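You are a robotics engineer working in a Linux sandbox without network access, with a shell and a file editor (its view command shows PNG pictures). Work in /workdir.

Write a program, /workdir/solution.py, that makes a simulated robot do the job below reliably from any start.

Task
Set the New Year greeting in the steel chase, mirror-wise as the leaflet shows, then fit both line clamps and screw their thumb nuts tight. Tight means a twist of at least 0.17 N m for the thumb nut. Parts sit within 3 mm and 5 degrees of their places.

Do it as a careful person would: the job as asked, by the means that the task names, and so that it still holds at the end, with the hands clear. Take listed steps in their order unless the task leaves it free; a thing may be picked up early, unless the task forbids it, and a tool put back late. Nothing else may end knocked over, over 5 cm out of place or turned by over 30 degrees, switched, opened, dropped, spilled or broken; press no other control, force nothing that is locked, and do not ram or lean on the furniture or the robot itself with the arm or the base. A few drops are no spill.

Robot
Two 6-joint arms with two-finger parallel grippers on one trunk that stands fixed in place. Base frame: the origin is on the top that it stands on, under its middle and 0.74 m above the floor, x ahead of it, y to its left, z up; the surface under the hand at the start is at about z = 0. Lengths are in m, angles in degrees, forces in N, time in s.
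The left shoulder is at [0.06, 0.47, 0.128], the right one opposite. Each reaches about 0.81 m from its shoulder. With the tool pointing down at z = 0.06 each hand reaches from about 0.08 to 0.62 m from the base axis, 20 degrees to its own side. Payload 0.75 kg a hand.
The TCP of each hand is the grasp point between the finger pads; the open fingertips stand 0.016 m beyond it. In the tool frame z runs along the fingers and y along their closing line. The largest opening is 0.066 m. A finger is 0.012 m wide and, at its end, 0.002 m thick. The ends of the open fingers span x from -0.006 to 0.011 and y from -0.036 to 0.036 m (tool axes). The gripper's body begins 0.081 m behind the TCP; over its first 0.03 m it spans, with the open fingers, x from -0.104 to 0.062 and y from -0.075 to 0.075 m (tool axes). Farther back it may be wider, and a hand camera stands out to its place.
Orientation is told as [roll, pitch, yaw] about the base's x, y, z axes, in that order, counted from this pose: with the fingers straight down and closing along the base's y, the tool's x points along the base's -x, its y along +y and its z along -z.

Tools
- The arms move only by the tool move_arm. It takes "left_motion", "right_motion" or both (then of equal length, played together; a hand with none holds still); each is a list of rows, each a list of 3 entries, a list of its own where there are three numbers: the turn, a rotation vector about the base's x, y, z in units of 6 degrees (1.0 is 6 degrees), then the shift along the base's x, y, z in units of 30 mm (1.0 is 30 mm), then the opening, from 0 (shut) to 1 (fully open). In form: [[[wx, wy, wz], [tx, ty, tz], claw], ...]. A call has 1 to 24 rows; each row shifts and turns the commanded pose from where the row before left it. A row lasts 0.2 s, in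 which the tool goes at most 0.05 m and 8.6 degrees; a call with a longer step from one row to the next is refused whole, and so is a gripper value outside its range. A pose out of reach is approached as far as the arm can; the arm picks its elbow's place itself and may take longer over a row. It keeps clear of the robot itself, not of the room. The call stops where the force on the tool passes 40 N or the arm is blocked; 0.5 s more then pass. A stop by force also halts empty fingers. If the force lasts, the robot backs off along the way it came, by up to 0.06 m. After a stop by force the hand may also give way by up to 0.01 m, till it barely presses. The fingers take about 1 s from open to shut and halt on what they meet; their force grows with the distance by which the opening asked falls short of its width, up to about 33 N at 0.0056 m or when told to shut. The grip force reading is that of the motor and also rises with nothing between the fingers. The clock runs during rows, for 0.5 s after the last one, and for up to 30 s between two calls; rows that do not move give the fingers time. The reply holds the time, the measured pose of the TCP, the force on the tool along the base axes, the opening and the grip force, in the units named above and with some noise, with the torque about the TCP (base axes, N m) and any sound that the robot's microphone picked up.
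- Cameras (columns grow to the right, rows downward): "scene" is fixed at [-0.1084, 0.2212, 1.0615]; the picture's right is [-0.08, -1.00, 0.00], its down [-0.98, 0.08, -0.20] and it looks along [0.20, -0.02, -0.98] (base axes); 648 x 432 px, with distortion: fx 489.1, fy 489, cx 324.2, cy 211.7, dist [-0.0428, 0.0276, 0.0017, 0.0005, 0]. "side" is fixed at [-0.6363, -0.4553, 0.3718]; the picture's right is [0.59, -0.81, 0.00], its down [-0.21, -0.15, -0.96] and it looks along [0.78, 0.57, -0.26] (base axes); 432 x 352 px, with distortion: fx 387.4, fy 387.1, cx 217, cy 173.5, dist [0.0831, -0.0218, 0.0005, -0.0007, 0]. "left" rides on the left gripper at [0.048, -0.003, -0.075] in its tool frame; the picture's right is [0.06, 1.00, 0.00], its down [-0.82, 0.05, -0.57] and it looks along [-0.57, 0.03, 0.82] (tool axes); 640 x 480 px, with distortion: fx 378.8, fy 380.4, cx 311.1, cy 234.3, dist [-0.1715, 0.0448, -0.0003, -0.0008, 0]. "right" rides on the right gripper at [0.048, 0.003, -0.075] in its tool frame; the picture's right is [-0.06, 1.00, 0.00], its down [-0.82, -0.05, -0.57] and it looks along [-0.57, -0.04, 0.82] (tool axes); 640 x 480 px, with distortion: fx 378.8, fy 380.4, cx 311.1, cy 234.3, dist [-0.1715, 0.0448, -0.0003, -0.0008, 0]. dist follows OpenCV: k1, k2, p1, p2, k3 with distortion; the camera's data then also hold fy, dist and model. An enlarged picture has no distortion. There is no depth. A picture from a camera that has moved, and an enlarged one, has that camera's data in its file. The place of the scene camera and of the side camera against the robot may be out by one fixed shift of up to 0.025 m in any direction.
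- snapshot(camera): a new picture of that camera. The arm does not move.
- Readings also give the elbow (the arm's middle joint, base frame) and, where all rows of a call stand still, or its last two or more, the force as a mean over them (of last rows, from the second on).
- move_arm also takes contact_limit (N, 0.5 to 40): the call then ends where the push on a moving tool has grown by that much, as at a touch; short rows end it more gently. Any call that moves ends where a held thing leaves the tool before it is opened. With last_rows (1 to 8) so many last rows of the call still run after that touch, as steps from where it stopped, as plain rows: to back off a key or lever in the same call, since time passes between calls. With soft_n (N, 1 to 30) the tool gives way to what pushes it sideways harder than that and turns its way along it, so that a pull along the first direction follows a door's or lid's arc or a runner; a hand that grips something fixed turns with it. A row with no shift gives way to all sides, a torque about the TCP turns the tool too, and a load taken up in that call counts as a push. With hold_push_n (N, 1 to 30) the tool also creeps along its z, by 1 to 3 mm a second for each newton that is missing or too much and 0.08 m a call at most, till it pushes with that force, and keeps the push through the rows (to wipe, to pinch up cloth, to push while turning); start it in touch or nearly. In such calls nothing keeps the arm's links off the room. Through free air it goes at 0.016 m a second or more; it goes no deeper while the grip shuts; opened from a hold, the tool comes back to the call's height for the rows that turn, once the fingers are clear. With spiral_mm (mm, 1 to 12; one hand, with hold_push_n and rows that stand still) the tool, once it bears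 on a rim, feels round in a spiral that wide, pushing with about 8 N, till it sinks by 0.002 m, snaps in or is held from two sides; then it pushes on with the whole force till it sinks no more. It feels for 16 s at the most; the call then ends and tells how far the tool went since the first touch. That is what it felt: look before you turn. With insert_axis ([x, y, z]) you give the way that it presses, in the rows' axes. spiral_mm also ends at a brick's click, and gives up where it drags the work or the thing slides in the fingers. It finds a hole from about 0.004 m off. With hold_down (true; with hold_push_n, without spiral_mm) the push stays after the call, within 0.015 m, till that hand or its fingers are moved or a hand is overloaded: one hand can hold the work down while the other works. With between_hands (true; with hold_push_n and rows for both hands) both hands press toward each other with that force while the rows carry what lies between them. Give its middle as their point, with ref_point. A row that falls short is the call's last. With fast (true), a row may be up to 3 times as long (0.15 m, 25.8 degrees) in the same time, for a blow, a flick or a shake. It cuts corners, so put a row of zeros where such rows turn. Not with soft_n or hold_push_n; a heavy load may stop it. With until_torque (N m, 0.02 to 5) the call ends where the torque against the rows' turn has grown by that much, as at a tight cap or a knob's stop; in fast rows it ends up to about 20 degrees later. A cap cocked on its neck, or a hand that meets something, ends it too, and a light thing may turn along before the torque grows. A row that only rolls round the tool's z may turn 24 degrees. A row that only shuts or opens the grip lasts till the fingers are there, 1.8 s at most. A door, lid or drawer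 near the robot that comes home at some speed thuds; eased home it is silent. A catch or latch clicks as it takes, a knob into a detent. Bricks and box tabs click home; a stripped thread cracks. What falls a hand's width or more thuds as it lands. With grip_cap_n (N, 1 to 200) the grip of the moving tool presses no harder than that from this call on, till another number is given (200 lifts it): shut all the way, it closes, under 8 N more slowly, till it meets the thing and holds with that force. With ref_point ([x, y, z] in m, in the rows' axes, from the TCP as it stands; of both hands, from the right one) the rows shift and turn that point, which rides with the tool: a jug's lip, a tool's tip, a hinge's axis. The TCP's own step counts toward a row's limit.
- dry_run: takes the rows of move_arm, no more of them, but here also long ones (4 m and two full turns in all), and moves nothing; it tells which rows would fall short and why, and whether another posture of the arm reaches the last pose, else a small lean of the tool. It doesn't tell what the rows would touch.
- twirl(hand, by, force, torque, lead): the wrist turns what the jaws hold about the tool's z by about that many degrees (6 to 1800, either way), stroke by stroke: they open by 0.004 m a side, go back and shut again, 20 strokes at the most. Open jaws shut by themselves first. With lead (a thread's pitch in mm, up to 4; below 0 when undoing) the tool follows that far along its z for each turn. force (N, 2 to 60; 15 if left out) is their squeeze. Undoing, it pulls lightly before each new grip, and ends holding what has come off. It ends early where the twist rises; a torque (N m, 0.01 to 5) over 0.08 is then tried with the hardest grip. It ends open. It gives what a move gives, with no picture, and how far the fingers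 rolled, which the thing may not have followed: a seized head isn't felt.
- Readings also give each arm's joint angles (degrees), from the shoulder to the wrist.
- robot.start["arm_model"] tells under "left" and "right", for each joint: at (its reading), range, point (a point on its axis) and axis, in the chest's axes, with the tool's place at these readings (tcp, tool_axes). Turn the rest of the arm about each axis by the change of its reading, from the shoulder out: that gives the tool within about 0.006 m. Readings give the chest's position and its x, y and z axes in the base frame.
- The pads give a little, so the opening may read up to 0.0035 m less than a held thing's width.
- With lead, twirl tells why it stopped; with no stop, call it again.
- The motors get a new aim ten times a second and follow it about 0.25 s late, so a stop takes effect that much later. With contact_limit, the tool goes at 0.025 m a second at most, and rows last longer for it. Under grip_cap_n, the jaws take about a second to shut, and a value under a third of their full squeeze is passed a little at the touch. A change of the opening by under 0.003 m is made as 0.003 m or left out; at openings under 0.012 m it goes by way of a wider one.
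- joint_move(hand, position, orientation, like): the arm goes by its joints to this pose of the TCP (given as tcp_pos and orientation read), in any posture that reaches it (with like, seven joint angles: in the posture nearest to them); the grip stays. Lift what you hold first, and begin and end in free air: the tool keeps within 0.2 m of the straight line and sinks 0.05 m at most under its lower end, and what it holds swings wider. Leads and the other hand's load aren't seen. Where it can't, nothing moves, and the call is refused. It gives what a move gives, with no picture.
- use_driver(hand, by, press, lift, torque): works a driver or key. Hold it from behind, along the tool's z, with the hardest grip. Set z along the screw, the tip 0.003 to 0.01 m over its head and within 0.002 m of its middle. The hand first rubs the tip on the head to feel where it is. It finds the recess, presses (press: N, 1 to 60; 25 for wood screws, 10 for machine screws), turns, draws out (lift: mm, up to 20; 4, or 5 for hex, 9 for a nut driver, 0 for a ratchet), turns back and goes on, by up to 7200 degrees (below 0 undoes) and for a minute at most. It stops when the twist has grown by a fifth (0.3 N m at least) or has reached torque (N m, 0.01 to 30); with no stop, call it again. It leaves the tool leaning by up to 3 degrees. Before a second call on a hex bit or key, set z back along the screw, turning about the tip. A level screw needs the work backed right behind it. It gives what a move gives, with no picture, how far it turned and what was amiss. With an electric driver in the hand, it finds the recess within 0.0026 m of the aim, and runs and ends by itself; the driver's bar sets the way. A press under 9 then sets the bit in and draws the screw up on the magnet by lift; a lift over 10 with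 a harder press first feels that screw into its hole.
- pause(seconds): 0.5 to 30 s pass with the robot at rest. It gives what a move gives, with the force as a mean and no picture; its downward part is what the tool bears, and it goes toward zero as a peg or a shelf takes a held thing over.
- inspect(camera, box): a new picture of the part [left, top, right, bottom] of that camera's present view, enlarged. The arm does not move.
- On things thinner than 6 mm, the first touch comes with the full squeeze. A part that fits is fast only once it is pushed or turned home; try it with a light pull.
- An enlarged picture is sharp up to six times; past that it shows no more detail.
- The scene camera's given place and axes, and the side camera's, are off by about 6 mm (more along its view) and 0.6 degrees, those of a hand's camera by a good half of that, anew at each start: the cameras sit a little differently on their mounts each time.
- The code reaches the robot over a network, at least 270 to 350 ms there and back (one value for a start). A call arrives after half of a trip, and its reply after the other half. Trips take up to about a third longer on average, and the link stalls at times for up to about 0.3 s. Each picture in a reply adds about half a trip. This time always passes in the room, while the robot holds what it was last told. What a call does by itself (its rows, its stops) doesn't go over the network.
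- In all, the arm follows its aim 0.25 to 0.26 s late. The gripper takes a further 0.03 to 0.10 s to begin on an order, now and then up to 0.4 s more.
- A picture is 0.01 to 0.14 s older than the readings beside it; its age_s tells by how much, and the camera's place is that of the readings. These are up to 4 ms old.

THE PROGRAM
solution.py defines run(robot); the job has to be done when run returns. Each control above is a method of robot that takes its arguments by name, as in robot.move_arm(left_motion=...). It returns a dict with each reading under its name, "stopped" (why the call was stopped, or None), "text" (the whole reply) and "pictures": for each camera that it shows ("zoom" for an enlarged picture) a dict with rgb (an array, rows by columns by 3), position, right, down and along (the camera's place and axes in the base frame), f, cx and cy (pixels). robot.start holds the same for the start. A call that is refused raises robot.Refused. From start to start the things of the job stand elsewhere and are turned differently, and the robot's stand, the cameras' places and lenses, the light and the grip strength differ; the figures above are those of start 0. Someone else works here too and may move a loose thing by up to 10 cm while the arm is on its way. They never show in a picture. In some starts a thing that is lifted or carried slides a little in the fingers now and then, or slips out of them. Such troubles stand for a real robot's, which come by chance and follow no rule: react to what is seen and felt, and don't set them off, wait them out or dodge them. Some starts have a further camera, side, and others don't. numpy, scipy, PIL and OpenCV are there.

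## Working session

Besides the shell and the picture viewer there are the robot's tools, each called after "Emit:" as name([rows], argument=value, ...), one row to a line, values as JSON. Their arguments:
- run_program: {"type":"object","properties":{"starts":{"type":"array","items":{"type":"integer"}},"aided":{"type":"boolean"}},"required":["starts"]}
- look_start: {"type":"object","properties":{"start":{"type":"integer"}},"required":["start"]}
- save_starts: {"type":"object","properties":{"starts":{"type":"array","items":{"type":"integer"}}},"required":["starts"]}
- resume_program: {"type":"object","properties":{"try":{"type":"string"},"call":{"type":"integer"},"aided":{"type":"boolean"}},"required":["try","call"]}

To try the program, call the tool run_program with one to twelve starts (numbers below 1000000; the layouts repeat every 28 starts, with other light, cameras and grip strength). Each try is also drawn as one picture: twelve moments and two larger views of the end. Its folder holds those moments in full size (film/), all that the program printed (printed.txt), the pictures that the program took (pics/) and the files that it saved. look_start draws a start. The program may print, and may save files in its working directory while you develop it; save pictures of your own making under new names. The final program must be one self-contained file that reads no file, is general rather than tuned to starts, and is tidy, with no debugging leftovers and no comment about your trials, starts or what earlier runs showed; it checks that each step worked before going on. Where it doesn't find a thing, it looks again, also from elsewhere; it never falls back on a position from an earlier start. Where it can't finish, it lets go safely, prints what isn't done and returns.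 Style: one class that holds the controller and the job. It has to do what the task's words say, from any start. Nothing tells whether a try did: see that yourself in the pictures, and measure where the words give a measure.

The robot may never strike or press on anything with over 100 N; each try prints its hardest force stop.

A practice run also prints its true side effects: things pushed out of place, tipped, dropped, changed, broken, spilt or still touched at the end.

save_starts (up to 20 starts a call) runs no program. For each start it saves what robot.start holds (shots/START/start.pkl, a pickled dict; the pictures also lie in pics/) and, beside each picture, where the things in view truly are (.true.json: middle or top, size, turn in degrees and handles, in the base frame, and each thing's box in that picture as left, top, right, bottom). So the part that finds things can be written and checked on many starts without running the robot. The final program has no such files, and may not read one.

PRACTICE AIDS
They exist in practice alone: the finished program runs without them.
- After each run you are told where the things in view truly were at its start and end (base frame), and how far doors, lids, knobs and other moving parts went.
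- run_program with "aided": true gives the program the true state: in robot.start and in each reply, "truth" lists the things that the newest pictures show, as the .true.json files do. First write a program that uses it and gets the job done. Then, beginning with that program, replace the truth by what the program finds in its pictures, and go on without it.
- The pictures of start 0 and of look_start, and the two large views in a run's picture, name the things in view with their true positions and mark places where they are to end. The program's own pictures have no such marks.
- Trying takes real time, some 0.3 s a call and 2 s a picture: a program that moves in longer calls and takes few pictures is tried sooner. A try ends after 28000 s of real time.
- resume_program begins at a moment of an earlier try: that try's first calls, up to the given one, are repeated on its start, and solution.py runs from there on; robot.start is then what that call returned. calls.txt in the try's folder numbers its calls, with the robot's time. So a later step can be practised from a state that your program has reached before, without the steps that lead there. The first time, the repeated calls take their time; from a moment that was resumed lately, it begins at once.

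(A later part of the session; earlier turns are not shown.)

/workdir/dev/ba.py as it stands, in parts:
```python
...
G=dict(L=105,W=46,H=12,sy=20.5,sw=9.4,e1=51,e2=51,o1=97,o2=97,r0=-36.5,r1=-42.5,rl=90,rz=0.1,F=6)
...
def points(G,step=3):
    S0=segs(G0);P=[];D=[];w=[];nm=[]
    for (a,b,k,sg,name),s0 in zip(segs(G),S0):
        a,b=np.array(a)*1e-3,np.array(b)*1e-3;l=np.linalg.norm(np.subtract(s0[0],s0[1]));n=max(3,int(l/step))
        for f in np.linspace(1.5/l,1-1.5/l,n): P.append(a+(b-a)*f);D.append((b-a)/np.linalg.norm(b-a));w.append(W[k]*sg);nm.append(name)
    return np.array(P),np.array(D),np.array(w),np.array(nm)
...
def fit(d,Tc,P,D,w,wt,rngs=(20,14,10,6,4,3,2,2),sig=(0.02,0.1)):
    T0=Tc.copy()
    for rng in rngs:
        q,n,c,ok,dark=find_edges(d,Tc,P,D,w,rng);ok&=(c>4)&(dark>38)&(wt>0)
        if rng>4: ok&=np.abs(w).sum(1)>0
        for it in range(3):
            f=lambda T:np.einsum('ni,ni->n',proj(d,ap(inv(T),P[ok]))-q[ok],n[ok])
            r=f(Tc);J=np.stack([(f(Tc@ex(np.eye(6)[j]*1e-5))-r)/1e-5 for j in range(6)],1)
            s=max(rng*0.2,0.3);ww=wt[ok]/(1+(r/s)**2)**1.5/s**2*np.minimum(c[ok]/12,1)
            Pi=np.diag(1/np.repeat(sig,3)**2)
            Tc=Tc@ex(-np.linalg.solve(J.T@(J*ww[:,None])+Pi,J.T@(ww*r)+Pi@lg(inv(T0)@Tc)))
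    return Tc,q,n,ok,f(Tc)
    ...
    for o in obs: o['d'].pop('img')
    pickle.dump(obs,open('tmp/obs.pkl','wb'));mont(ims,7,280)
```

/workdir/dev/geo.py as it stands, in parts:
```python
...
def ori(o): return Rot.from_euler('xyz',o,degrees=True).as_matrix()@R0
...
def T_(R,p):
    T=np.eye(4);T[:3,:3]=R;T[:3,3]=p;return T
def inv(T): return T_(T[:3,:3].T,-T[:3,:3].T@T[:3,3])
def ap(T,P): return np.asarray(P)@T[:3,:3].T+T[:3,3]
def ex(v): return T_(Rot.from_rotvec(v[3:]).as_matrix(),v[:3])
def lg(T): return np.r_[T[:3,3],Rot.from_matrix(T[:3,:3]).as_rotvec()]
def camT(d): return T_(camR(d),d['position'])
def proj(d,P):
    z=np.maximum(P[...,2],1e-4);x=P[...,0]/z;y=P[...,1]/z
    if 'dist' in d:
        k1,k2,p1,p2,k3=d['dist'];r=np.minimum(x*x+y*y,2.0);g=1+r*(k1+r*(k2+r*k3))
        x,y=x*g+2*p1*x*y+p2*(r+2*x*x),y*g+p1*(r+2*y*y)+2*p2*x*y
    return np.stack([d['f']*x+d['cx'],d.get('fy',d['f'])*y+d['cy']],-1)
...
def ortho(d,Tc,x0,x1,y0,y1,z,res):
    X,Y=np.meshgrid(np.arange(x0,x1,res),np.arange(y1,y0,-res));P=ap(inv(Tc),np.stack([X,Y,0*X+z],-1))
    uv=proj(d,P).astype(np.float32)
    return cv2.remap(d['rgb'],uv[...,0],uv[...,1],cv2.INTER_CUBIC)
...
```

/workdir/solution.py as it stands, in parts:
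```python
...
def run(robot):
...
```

View /workdir/tmp/m.png

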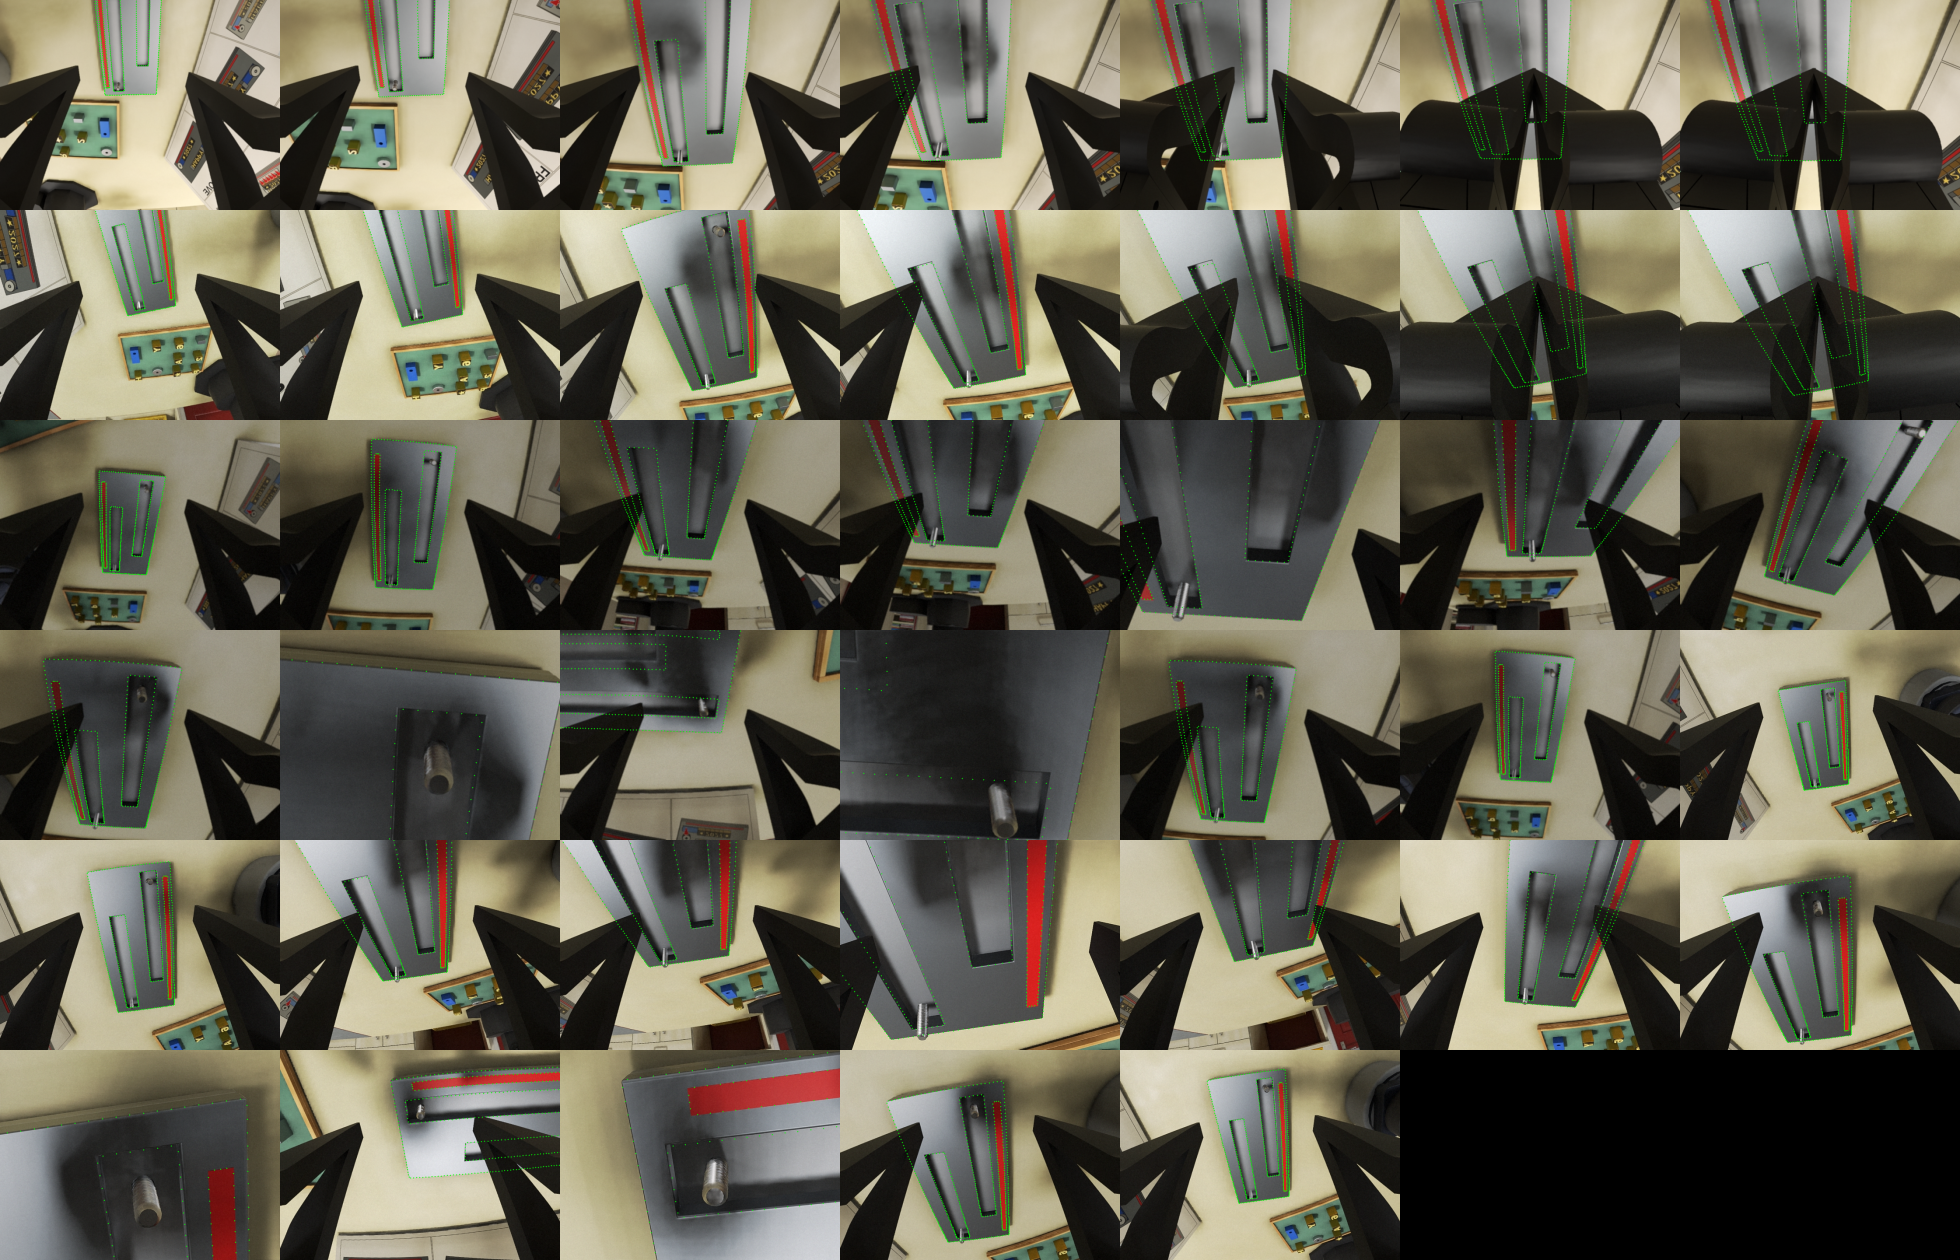

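```bash
cd /workdir; cat > dev/ba2.py <<'E'
from ba import *
obs=pickle.load(open('tmp/obs.pkl','rb'))
use=[o for i,o in enumerate(obs) if i not in(4,5,6,9+0*0+14,24,12,13)]
keys=['W','sy','sw','e1','e2','o1','o2','r0','r1','rl']
for it in range(4):
    P,D,w,nm=points(G);wt=np.where(np.abs(w).sum(1)>0,1,0.15)
    dP=[(points({**G,k:G[k]+0.01})[0]-P)/0.01 for k in keys]
    A=np.zeros((len(keys),)*2);b=np.zeros(len(keys));res={}
    for o in use:
        d=o['d'];Tc,q,n,ok,r=fit(d,o['Tc'],P,D,w,wt,rngs=(4,3,2,2) if not o['zoom'] else (6,4,4));o['Tc']=Tc
        f=lambda T,P:np.einsum('ni,ni->n',proj(d,ap(inv(T),P[ok]))-q[ok],n[ok])
        J=np.stack([(f(Tc@ex(np.eye(6)[j]*1e-5),P)-r)/1e-5 for j in range(6)],1)
        K=np.stack([(f(Tc,P+x*0.01)-r)/0.01 for x in dP],1);ww=wt[ok]/(1+(r/.5)**2)
        M=np.linalg.solve(J.T@(J*ww[:,None])+np.eye(6)*1e2,(J*ww[:,None]).T)
        K2=K-J@(M@K);A+=K2.T@(K2*ww[:,None]);b+=K2.T@(ww*r)
    for k,v in zip(keys,-np.linalg.solve(A,b)):G[k]+=v
    print({k:round(float(v),2) for k,v in G.items()})
pickle.dump(obs,open('tmp/obs.pkl','wb'))
for o in use:
    Tr=inv(o['Tw'])@camT(o['d']);print(o['run'],o['side'],(o['Tc'][:3,3]-Tr[:3,3])*1e3,np.degrees(Tr[:3,:3]@lg(inv(Tr)@o['Tc'])[3:])) if not o['zoom'] else 0
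ims=[]
for i,(x0,x1,y0,y1) in((18,(30,70,0,40)),(22,(-108,-68,0,40)),(31,(-70,-30,-48,-8)),(35,(68,108,-48,-8)),(37,(68,108,-48,-8)),(21,(-108,-68,0,40))):
    o=obs[i];im=ortho(o['d'],o['Tc'],x0*1e-3,x1*1e-3-1e-9,y0*1e-3+1e-9,y1*1e-3,G['H']*1e-3,0.04/640)[...,::-1].copy()
    im=cv2.convertScaleAbs(im,alpha=1.7)
    for x in range(x0,x1):
        cv2.line(im,((x-x0)*16,0),((x-x0)*16,20 if x%5==0 else 8),(0,255,0),1)
        if x%5==0:cv2.putText(im,str(x),((x-x0)*16,32),0,.4,(0,255,0))
    for y in range(y0,y1):
        cv2.line(im,(0,(y1-y)*16),(20 if y%5==0 else 8,(y1-y)*16),(0,255,0),1)
        if y%5==0:cv2.putText(im,str(y),(22,(y1-y)*16),0,.4,(0,255,0))
    for u in P*1e3: cv2.circle(im,(int((u[0]-x0)*16),int((y1-u[1])*16)),1,(0,255,255),-1)
    ims.append(im[:640,:640])
cv2.imwrite('tmp/m.png',np.vstack([np.hstack(ims[:3]),np.hstack(ims[3:])]))
E
cd /workdir; PYTHONPATH=dev python3 dev/ba2.py
```

```text
Traceback (most recent call last):
  File "/workdir/dev/ba2.py", line 1, in <module>
    from ba import *
  File "/workdir/dev/ba.py", line 2, in <module>
    from geo import *
  File "/workdir/dev/geo.py", line 1, in <module>
    import numpy as np, json, cv2, pickle
ModuleNotFoundError: No module named 'cv2'
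```

View /workdir/tmp/m.png

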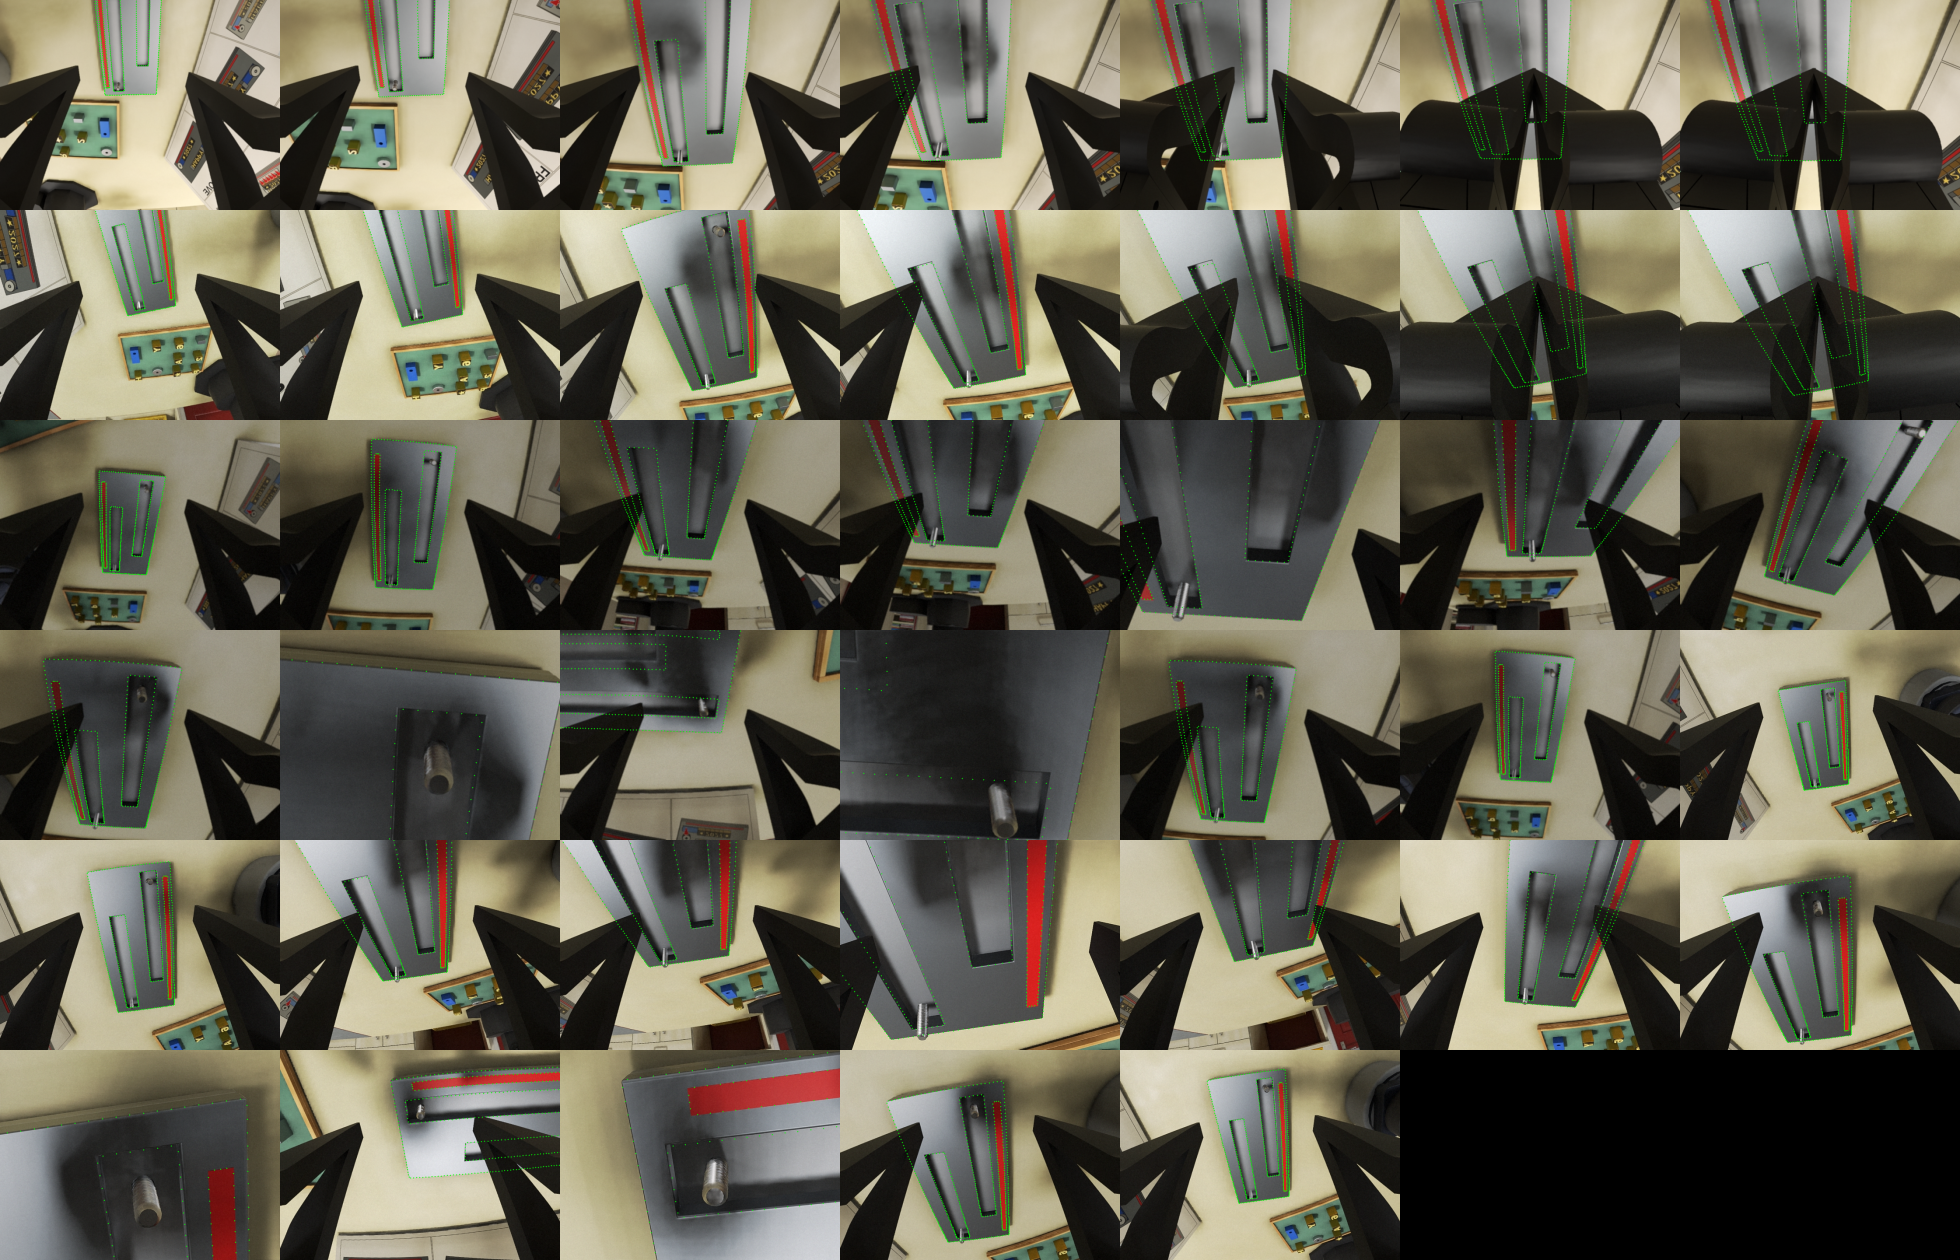

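```bash
cd /workdir; python3 dev/ba2.py
```

```text
{'L': 105.0, 'W': 45.95, 'H': 12.0, 'sy': 20.68, 'sw': 9.45, 'e1': 51.09, 'e2': 51.06, 'o1': 97.14, 'o2': 97.13, 'r0': -36.56, 'r1': -42.67, 'rl': 90.15, 'rz': 0.1, 'F': 6.0}
{'L': 105.0, 'W': 45.93, 'H': 12.0, 'sy': 20.83, 'sw': 9.51, 'e1': 51.18, 'e2': 51.08, 'o1': 97.21, 'o2': 97.21, 'r0': -36.58, 'r1': -42.71, 'rl': 90.21, 'rz': 0.1, 'F': 6.0}
{'L': 105.0, 'W': 45.92, 'H': 12.0, 'sy': 20.91, 'sw': 9.52, 'e1': 51.23, 'e2': 51.1, 'o1': 97.25, 'o2': 97.25, 'r0': -36.59, 'r1': -42.73, 'rl': 90.24, 'rz': 0.1, 'F': 6.0}
{'L': 105.0, 'W': 45.92, 'H': 12.0, 'sy': 20.95, 'sw': 9.51, 'e1': 51.25, 'e2': 51.11, 'o1': 97.25, 'o2': 97.27, 'r0': -36.6, 'r1': -42.73, 'rl': 90.27, 'rz': 0.1, 'F': 6.0}
004_start20 left [ 2.59  3.27 -4.9 ] [ 2.53  1.49 -4.37]
004_start20 left [ 2.7   3.46 -4.91] [ 2.55  1.53 -4.73]
004_start20 left [ 1.83  5.14 -4.91] [ 2.1   1.35 -5.53]
004_start20 left [ 2.23  4.75 -4.89] [ 2.07  1.36 -5.5 ]
004_start20 right [ 0.21  2.83 -6.67] [-2.24  0.39 -4.34]
004_start20 right [-0.02  3.6  -6.2 ] [-2.47  0.35 -4.58]
004_start20 right [-0.52  1.22 -7.14] [-2.32  0.41 -5.59]
004_start20 right [-0.98  1.71 -6.65] [-2.45  0.33 -5.57]
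004_start20 right [-0.97  1.95 -6.7 ] [-2.53  0.32 -5.58]
005_start0 left [-2.52 -3.82 -1.86] [1.99 1.02 1.75]
005_start0 left [-1.68 -2.9  -1.16] [2.08 0.81 1.64]
005_start0 left [-1.69 -2.69 -4.28] [0.22 0.99 1.11]
005_start0 left [-1.9  -3.59 -4.83] [0.19 0.79 1.14]
005_start0 left [-1.88 -3.95 -4.27] [0.27 0.47 1.07]
005_start0 left [-1.28 -4.4  -2.48] [1.28 1.03 1.37]
005_start0 left [-1.56 -2.45 -2.29] [1.46 1.01 1.38]
005_start0 left [-1.71 -2.85 -2.13] [1.65 0.94 1.35]
005_start0 left [-2.1  -3.57 -1.82] [1.93 0.95 1.7 ]
005_start0 right [ 1.82 -0.58 -5.56] [-2.17 -0.76 -3.21]
005_start0 right [ 2.45  1.91 -5.15] [-2.15 -0.78 -3.09]
005_start0 right [-0.07  2.12 -4.68] [-2.72 -0.92 -3.82]
005_start0 right [-0.02  3.38 -4.61] [-2.88 -0.91 -3.68]
005_start0 right [-0.56  2.75 -4.09] [-3.2  -0.68 -3.4 ]
005_start0 right [ 2.17  1.75 -6.07] [-2.45 -0.69 -3.63]
005_start0 right [ 0.74  0.77 -5.29] [-1.93 -0.94 -3.79]
005_start0 right [ 2.24  7.13 -5.13] [-2.03 -1.1  -3.77]
005_start0 right [ 0.68  0.74 -5.09] [-2.08 -0.93 -3.73]
005_start0 right [ 1.76  0.5  -5.36] [-2.24 -0.8  -3.22]
```

View /workdir/tmp/m.png

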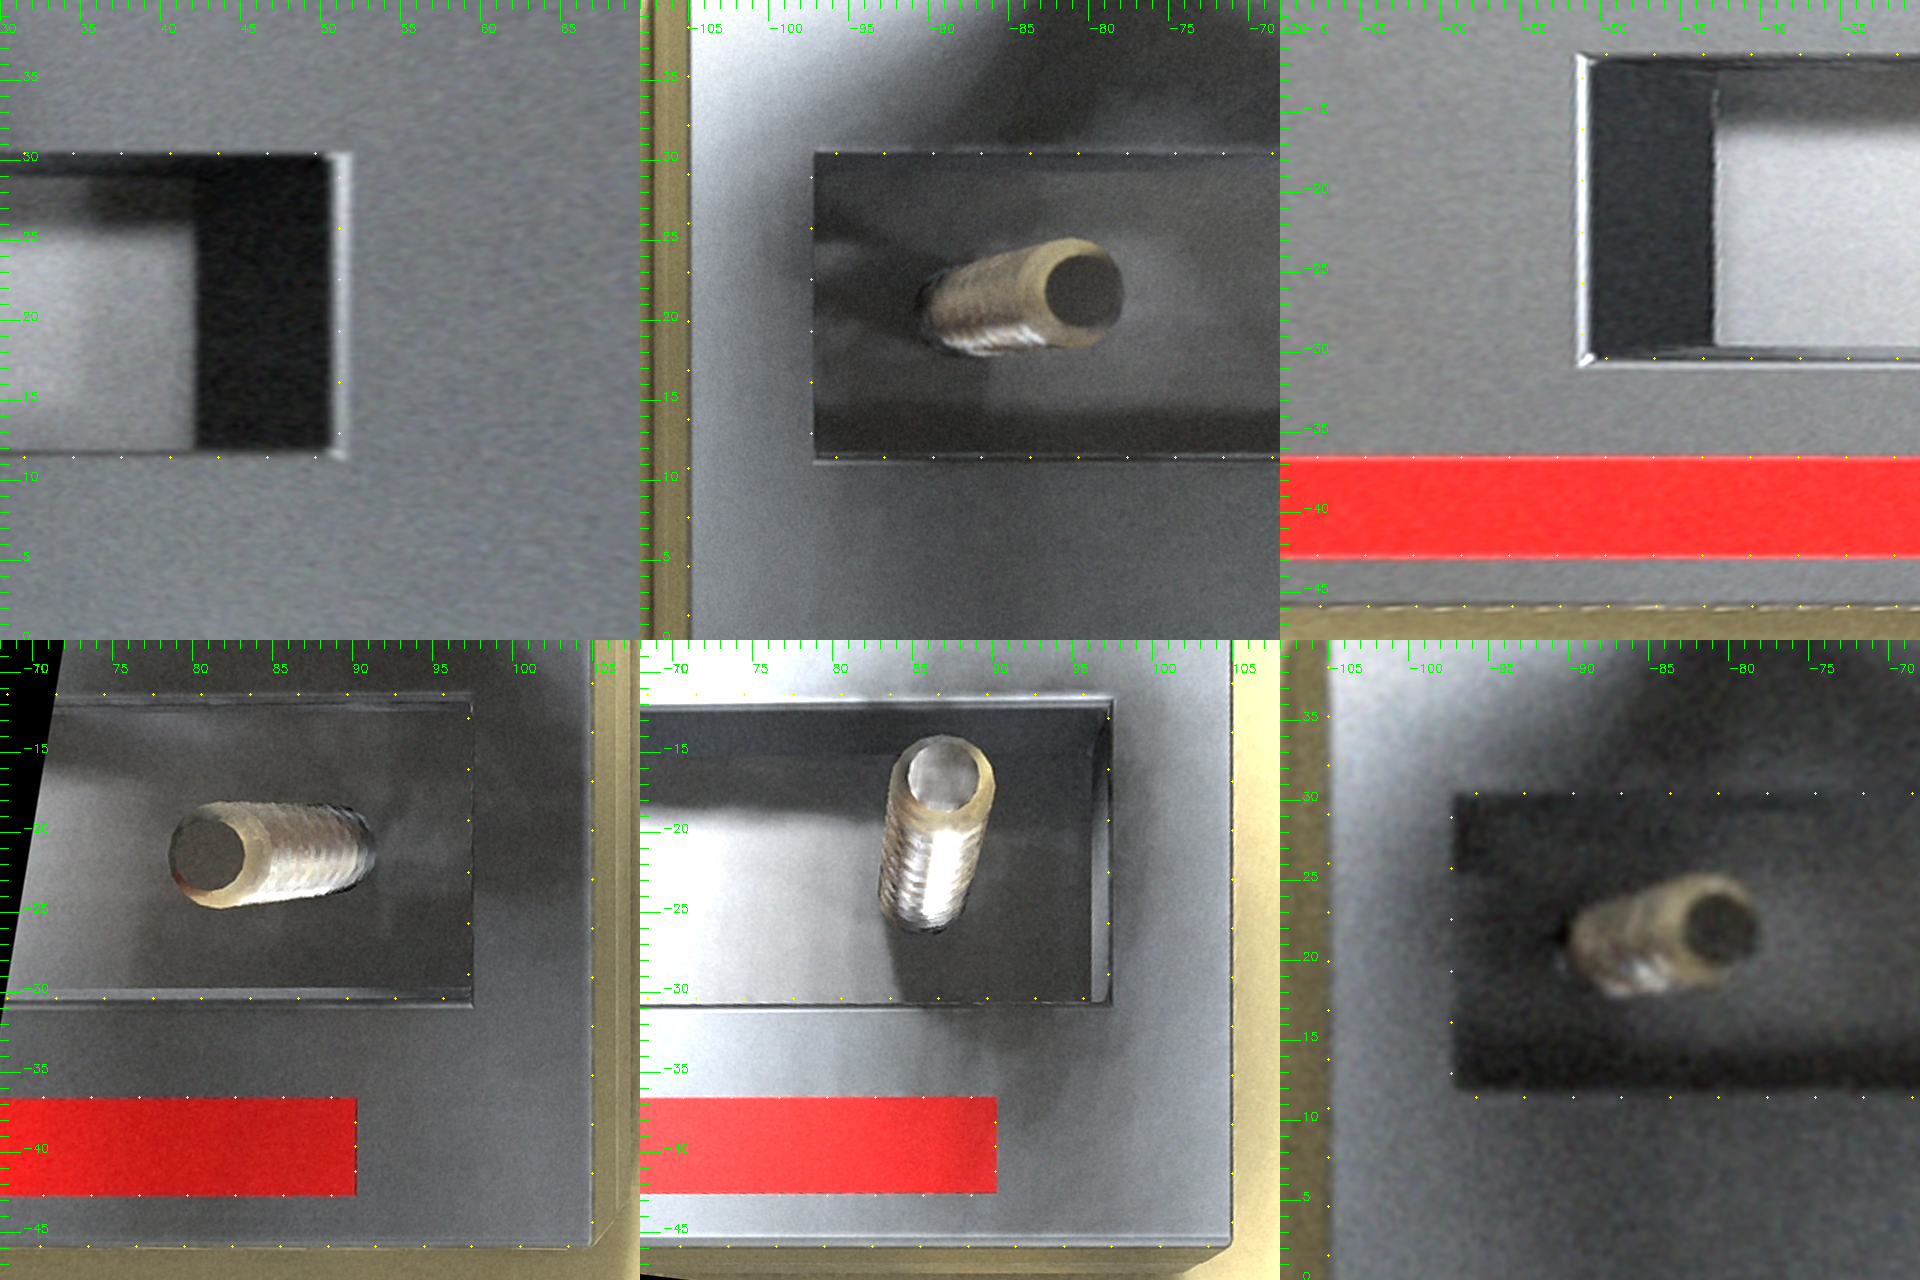

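```bash
cd /workdir; cat >> dev/geo.py <<'E'
def skew(a): return np.array([[0,-a[2],a[1]],[a[2],0,-a[0]],[-a[1],a[0],0]])
IDX=[0,1,3,4,5,6]
class Kin:
    def __init__(s,start,side):
        m=start['arm_model'][side];s.q0=np.radians(m['at'])[IDX];s.P=np.array(m['point'])[IDX]+[0,0,0.128]
        s.A=np.array(m['axis'])[IDX];s.A/=np.linalg.norm(s.A,axis=1)[:,None]
        u,_,v=np.linalg.svd(np.array(m['tool_axes']).T);s.T0=T_(u@v,np.array(m['tcp'])+[0,0,0.128])
    def fk(s,q,full=False):
        T=np.eye(4);ax=[];pt=[]
        for a,p,d in zip(s.A,s.P,q-s.q0):
            ax.append(T[:3,:3]@a);pt.append(ap(T,p));K=skew(a);R=np.eye(3)+np.sin(d)*K+(1-np.cos(d))*K@K;T=T@T_(R,p-R@p)
        T=T@s.T0
        if not full: return T
        ax=np.array(ax);return T,np.r_[np.cross(ax,T[:3,3]-np.array(pt)).T,ax.T],np.array(pt),ax
    def ik(s,T,q,n=8):
        for i in range(n):
            F,J,_,_=s.fk(q,True);e=np.r_[T[:3,3]-F[:3,3],Rot.from_matrix(T[:3,:3]@F[:3,:3].T).as_rotvec()]
            q=q+np.linalg.solve(J.T@J+1e-7*np.eye(6),J.T@e)
        return q
def readT(r,side): return T_(ori(r[side+'_orientation']),r[side+'_tcp_pos'])
def readq(r,side): return np.radians(r[side+'_joint angles'])[IDX]
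E
cat > dev/k1.py <<'E'
from ba import *
obs=pickle.load(open('tmp/obs.pkl','rb'))
for i,p in((22,(-80.3,21.8)),(35,(81.0,-21.5)),(37,(86.9,-16.3))):
    c=obs[i]['Tc'][:3,3]*1e3;p=np.r_[p,12];print(i,c,[ (z,(c+(p-c)*(z-c[2])/(12-c[2]))[:2]) for z in(25,27,29)])
for i,xe,xf in((18,50.7,42.1),(31,-50.7,-42.9)):
    c=obs[i]['Tc'][:3,3]*1e3;print('floor z',c[2]+(12-c[2])*(xe-c[0])/(xf-c[0]))
use=[o for i,o in enumerate(obs) if i not in(4,5,6,23,24,12,13,36) and not o['zoom']]
for run in('004_start20','005_start0'):
  st=pickle.load(open('shots/%s/start.pkl'%run.split('start')[1],'rb'))
  for side in('left','right'):
    K=Kin(st,side);U=[o for o in use if o['run']==run and o['side']==side]
    print(run,side,len(U),'fk vs reading',np.abs([lg(inv(K.fk(readq(o['r'],side)))@readT(o['r'],side)) for o in U]).max(0)*1e3)
    Ms=[inv(readT(o['r'],side))@camT(o['d']) for o in U];print(' mount spread',np.std([lg(inv(Ms[0])@M) for M in Ms],0)*1e3)
    def res(x,pr=True):
        out=[]
        for o in U:
            q=readq(o['r'],side);Tr=readT(o['r'],side);M=inv(Tr)@camT(o['d'])
            T=K.fk(q+x[:6])@inv(K.fk(q))@Tr@M@ex(x[6:12]);Tw=o['Tw']@ex(np.r_[x[12:15],0,0,x[15]])
            out.append(lg(inv(T)@Tw@o['Tc'])/np.repeat([.0003,.002],3))
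        return np.r_[np.ravel(out),x/np.r_[[.05]*6,[.003]*3,[.006]*3,.0004,.0004,.003,.005]]
    s=least_squares(res,np.zeros(16));x=s.x
    print(' dq',np.degrees(x[:6]),'mount',x[6:9]*1e3,np.degrees(x[9:12]),'w',x[12:15]*1e3,np.degrees(x[15]))
    print(s.fun[:6*len(U)].reshape(-1,6)*np.repeat([.3,np.degrees(.002)],3))
E
python3 dev/k1.py
```

```text
22 [-125.1    15.12  123.11] [(25, array([-85.54,  21.02])), (27, array([-86.35,  20.9 ])), (29, array([-87.15,  20.78]))]
35 [123.33 -13.75 126.94] [(25, array([ 85.79, -20.62])), (27, array([ 86.52, -20.49])), (29, array([ 87.26, -20.35]))]
37 [ 74.73 -60.07 132.88] [(25, array([ 85.59, -21.01])), (27, array([ 85.39, -21.73])), (29, array([ 85.19, -22.45]))]
floor z 4.741768702933484
floor z 4.621787033263686
004_start20 left 4 fk vs reading [0.19 0.37 0.55 1.62 1.63 0.85]
 mount spread [0.31 0.51 0.35 0.42 0.48 0.56]
 dq [ 1.05  0.58 -0.33 -2.97 -0.02 -3.27] mount [ 1.3  -1.32  1.28] [-0.03 -0.11 -0.05] w [-0.02 -0.03  1.41] 0.09811578363971174
[[-0.63  0.08  0.12  0.01  0.06  0.07]
 [-0.04  0.33 -0.    0.12  0.04  0.05]
 [ 0.18 -0.32  0.01 -0.04 -0.02 -0.03]
 [ 0.49 -0.11 -0.11 -0.09 -0.09 -0.1 ]]
004_start20 right 5 fk vs reading [0.26 0.44 0.38 1.12 1.51 1.19]
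 mount spread [0.09 0.63 0.44 0.22 0.54 0.32]
 dq [-1.23 -0.23  0.03  2.06  0.58  3.78] mount [-0.    0.93  5.9 ] [0.11 0.33 0.3 ] w [ 0.06 -0.01  4.4 ] 0.10930303560651754
[[ 0.28 -0.1   0.   -0.05 -0.08 -0.01]
 [-0.15  0.25 -0.24  0.    0.06  0.06]
 [-0.14 -0.24  0.21 -0.   -0.01 -0.01]
 [ 0.12  0.05  0.02  0.02  0.02 -0.02]
 [-0.11  0.05  0.07  0.04  0.06  0.02]]
005_start0 left 9 fk vs reading [0.4  0.49 0.53 1.67 1.55 1.46]
 mount spread [0.58 0.67 0.52 2.28 2.14 3.19]
 dq [ 0.77 -0.06 -0.56 -1.66  0.49  2.78] mount [-0.06 -2.5  -4.01] [0.17 0.16 0.04] w [-0.08 -0.02  7.79] -0.07546843608185115
[[-1.11  0.16 -0.04 -0.08  0.35  0.3 ]
 [ 0.63  0.03  0.06 -0.04 -0.06  0.06]
 [ 0.61  0.25  0.19  0.07 -0.1  -0.18]
 [ 0.32 -0.37  0.15 -0.02 -0.12 -0.21]
 [ 0.1  -0.1  -0.41  0.02 -0.17 -0.18]
 [-0.17  0.14 -0.12  0.07 -0.12 -0.04]
 [ 0.22 -0.13  0.12  0.07 -0.03 -0.04]
 [-0.17 -0.18 -0.05 -0.02  0.07  0.11]
 [-0.44  0.17  0.06 -0.04  0.2   0.18]]
005_start0 right 9 fk vs reading [0.47 0.32 0.64 1.28 1.23 1.92]
 mount spread [0.35 0.73 0.62 1.4  1.05 1.22]
 dq [-1.22 -0.46  0.07  2.37  1.5   1.5 ] mount [-0.06 -0.07  4.98] [-0.18 -0.01  0.01] w [-0.18  0.03  5.44] 0.10803472015898209
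[[ 0.45 -0.05 -0.06 -0.03 -0.14 -0.13]
 [-0.08 -0.32  0.02 -0.03  0.03 -0.05]
 [-0.19  0.2  -0.33  0.04  0.04  0.08]
 [-0.31 -0.12 -0.3   0.01  0.11  0.14]
 [-0.58  0.27  0.3  -0.01  0.2   0.19]
 [-0.13 -0.04  0.17 -0.01  0.08  0.04]
 [ 0.11  0.04  0.16  0.02 -0.15 -0.13]
 [ 0.22  0.21  0.03  0.01 -0.08 -0.07]
 [ 0.51 -0.17  0.06 -0.02 -0.09 -0.06]]
```

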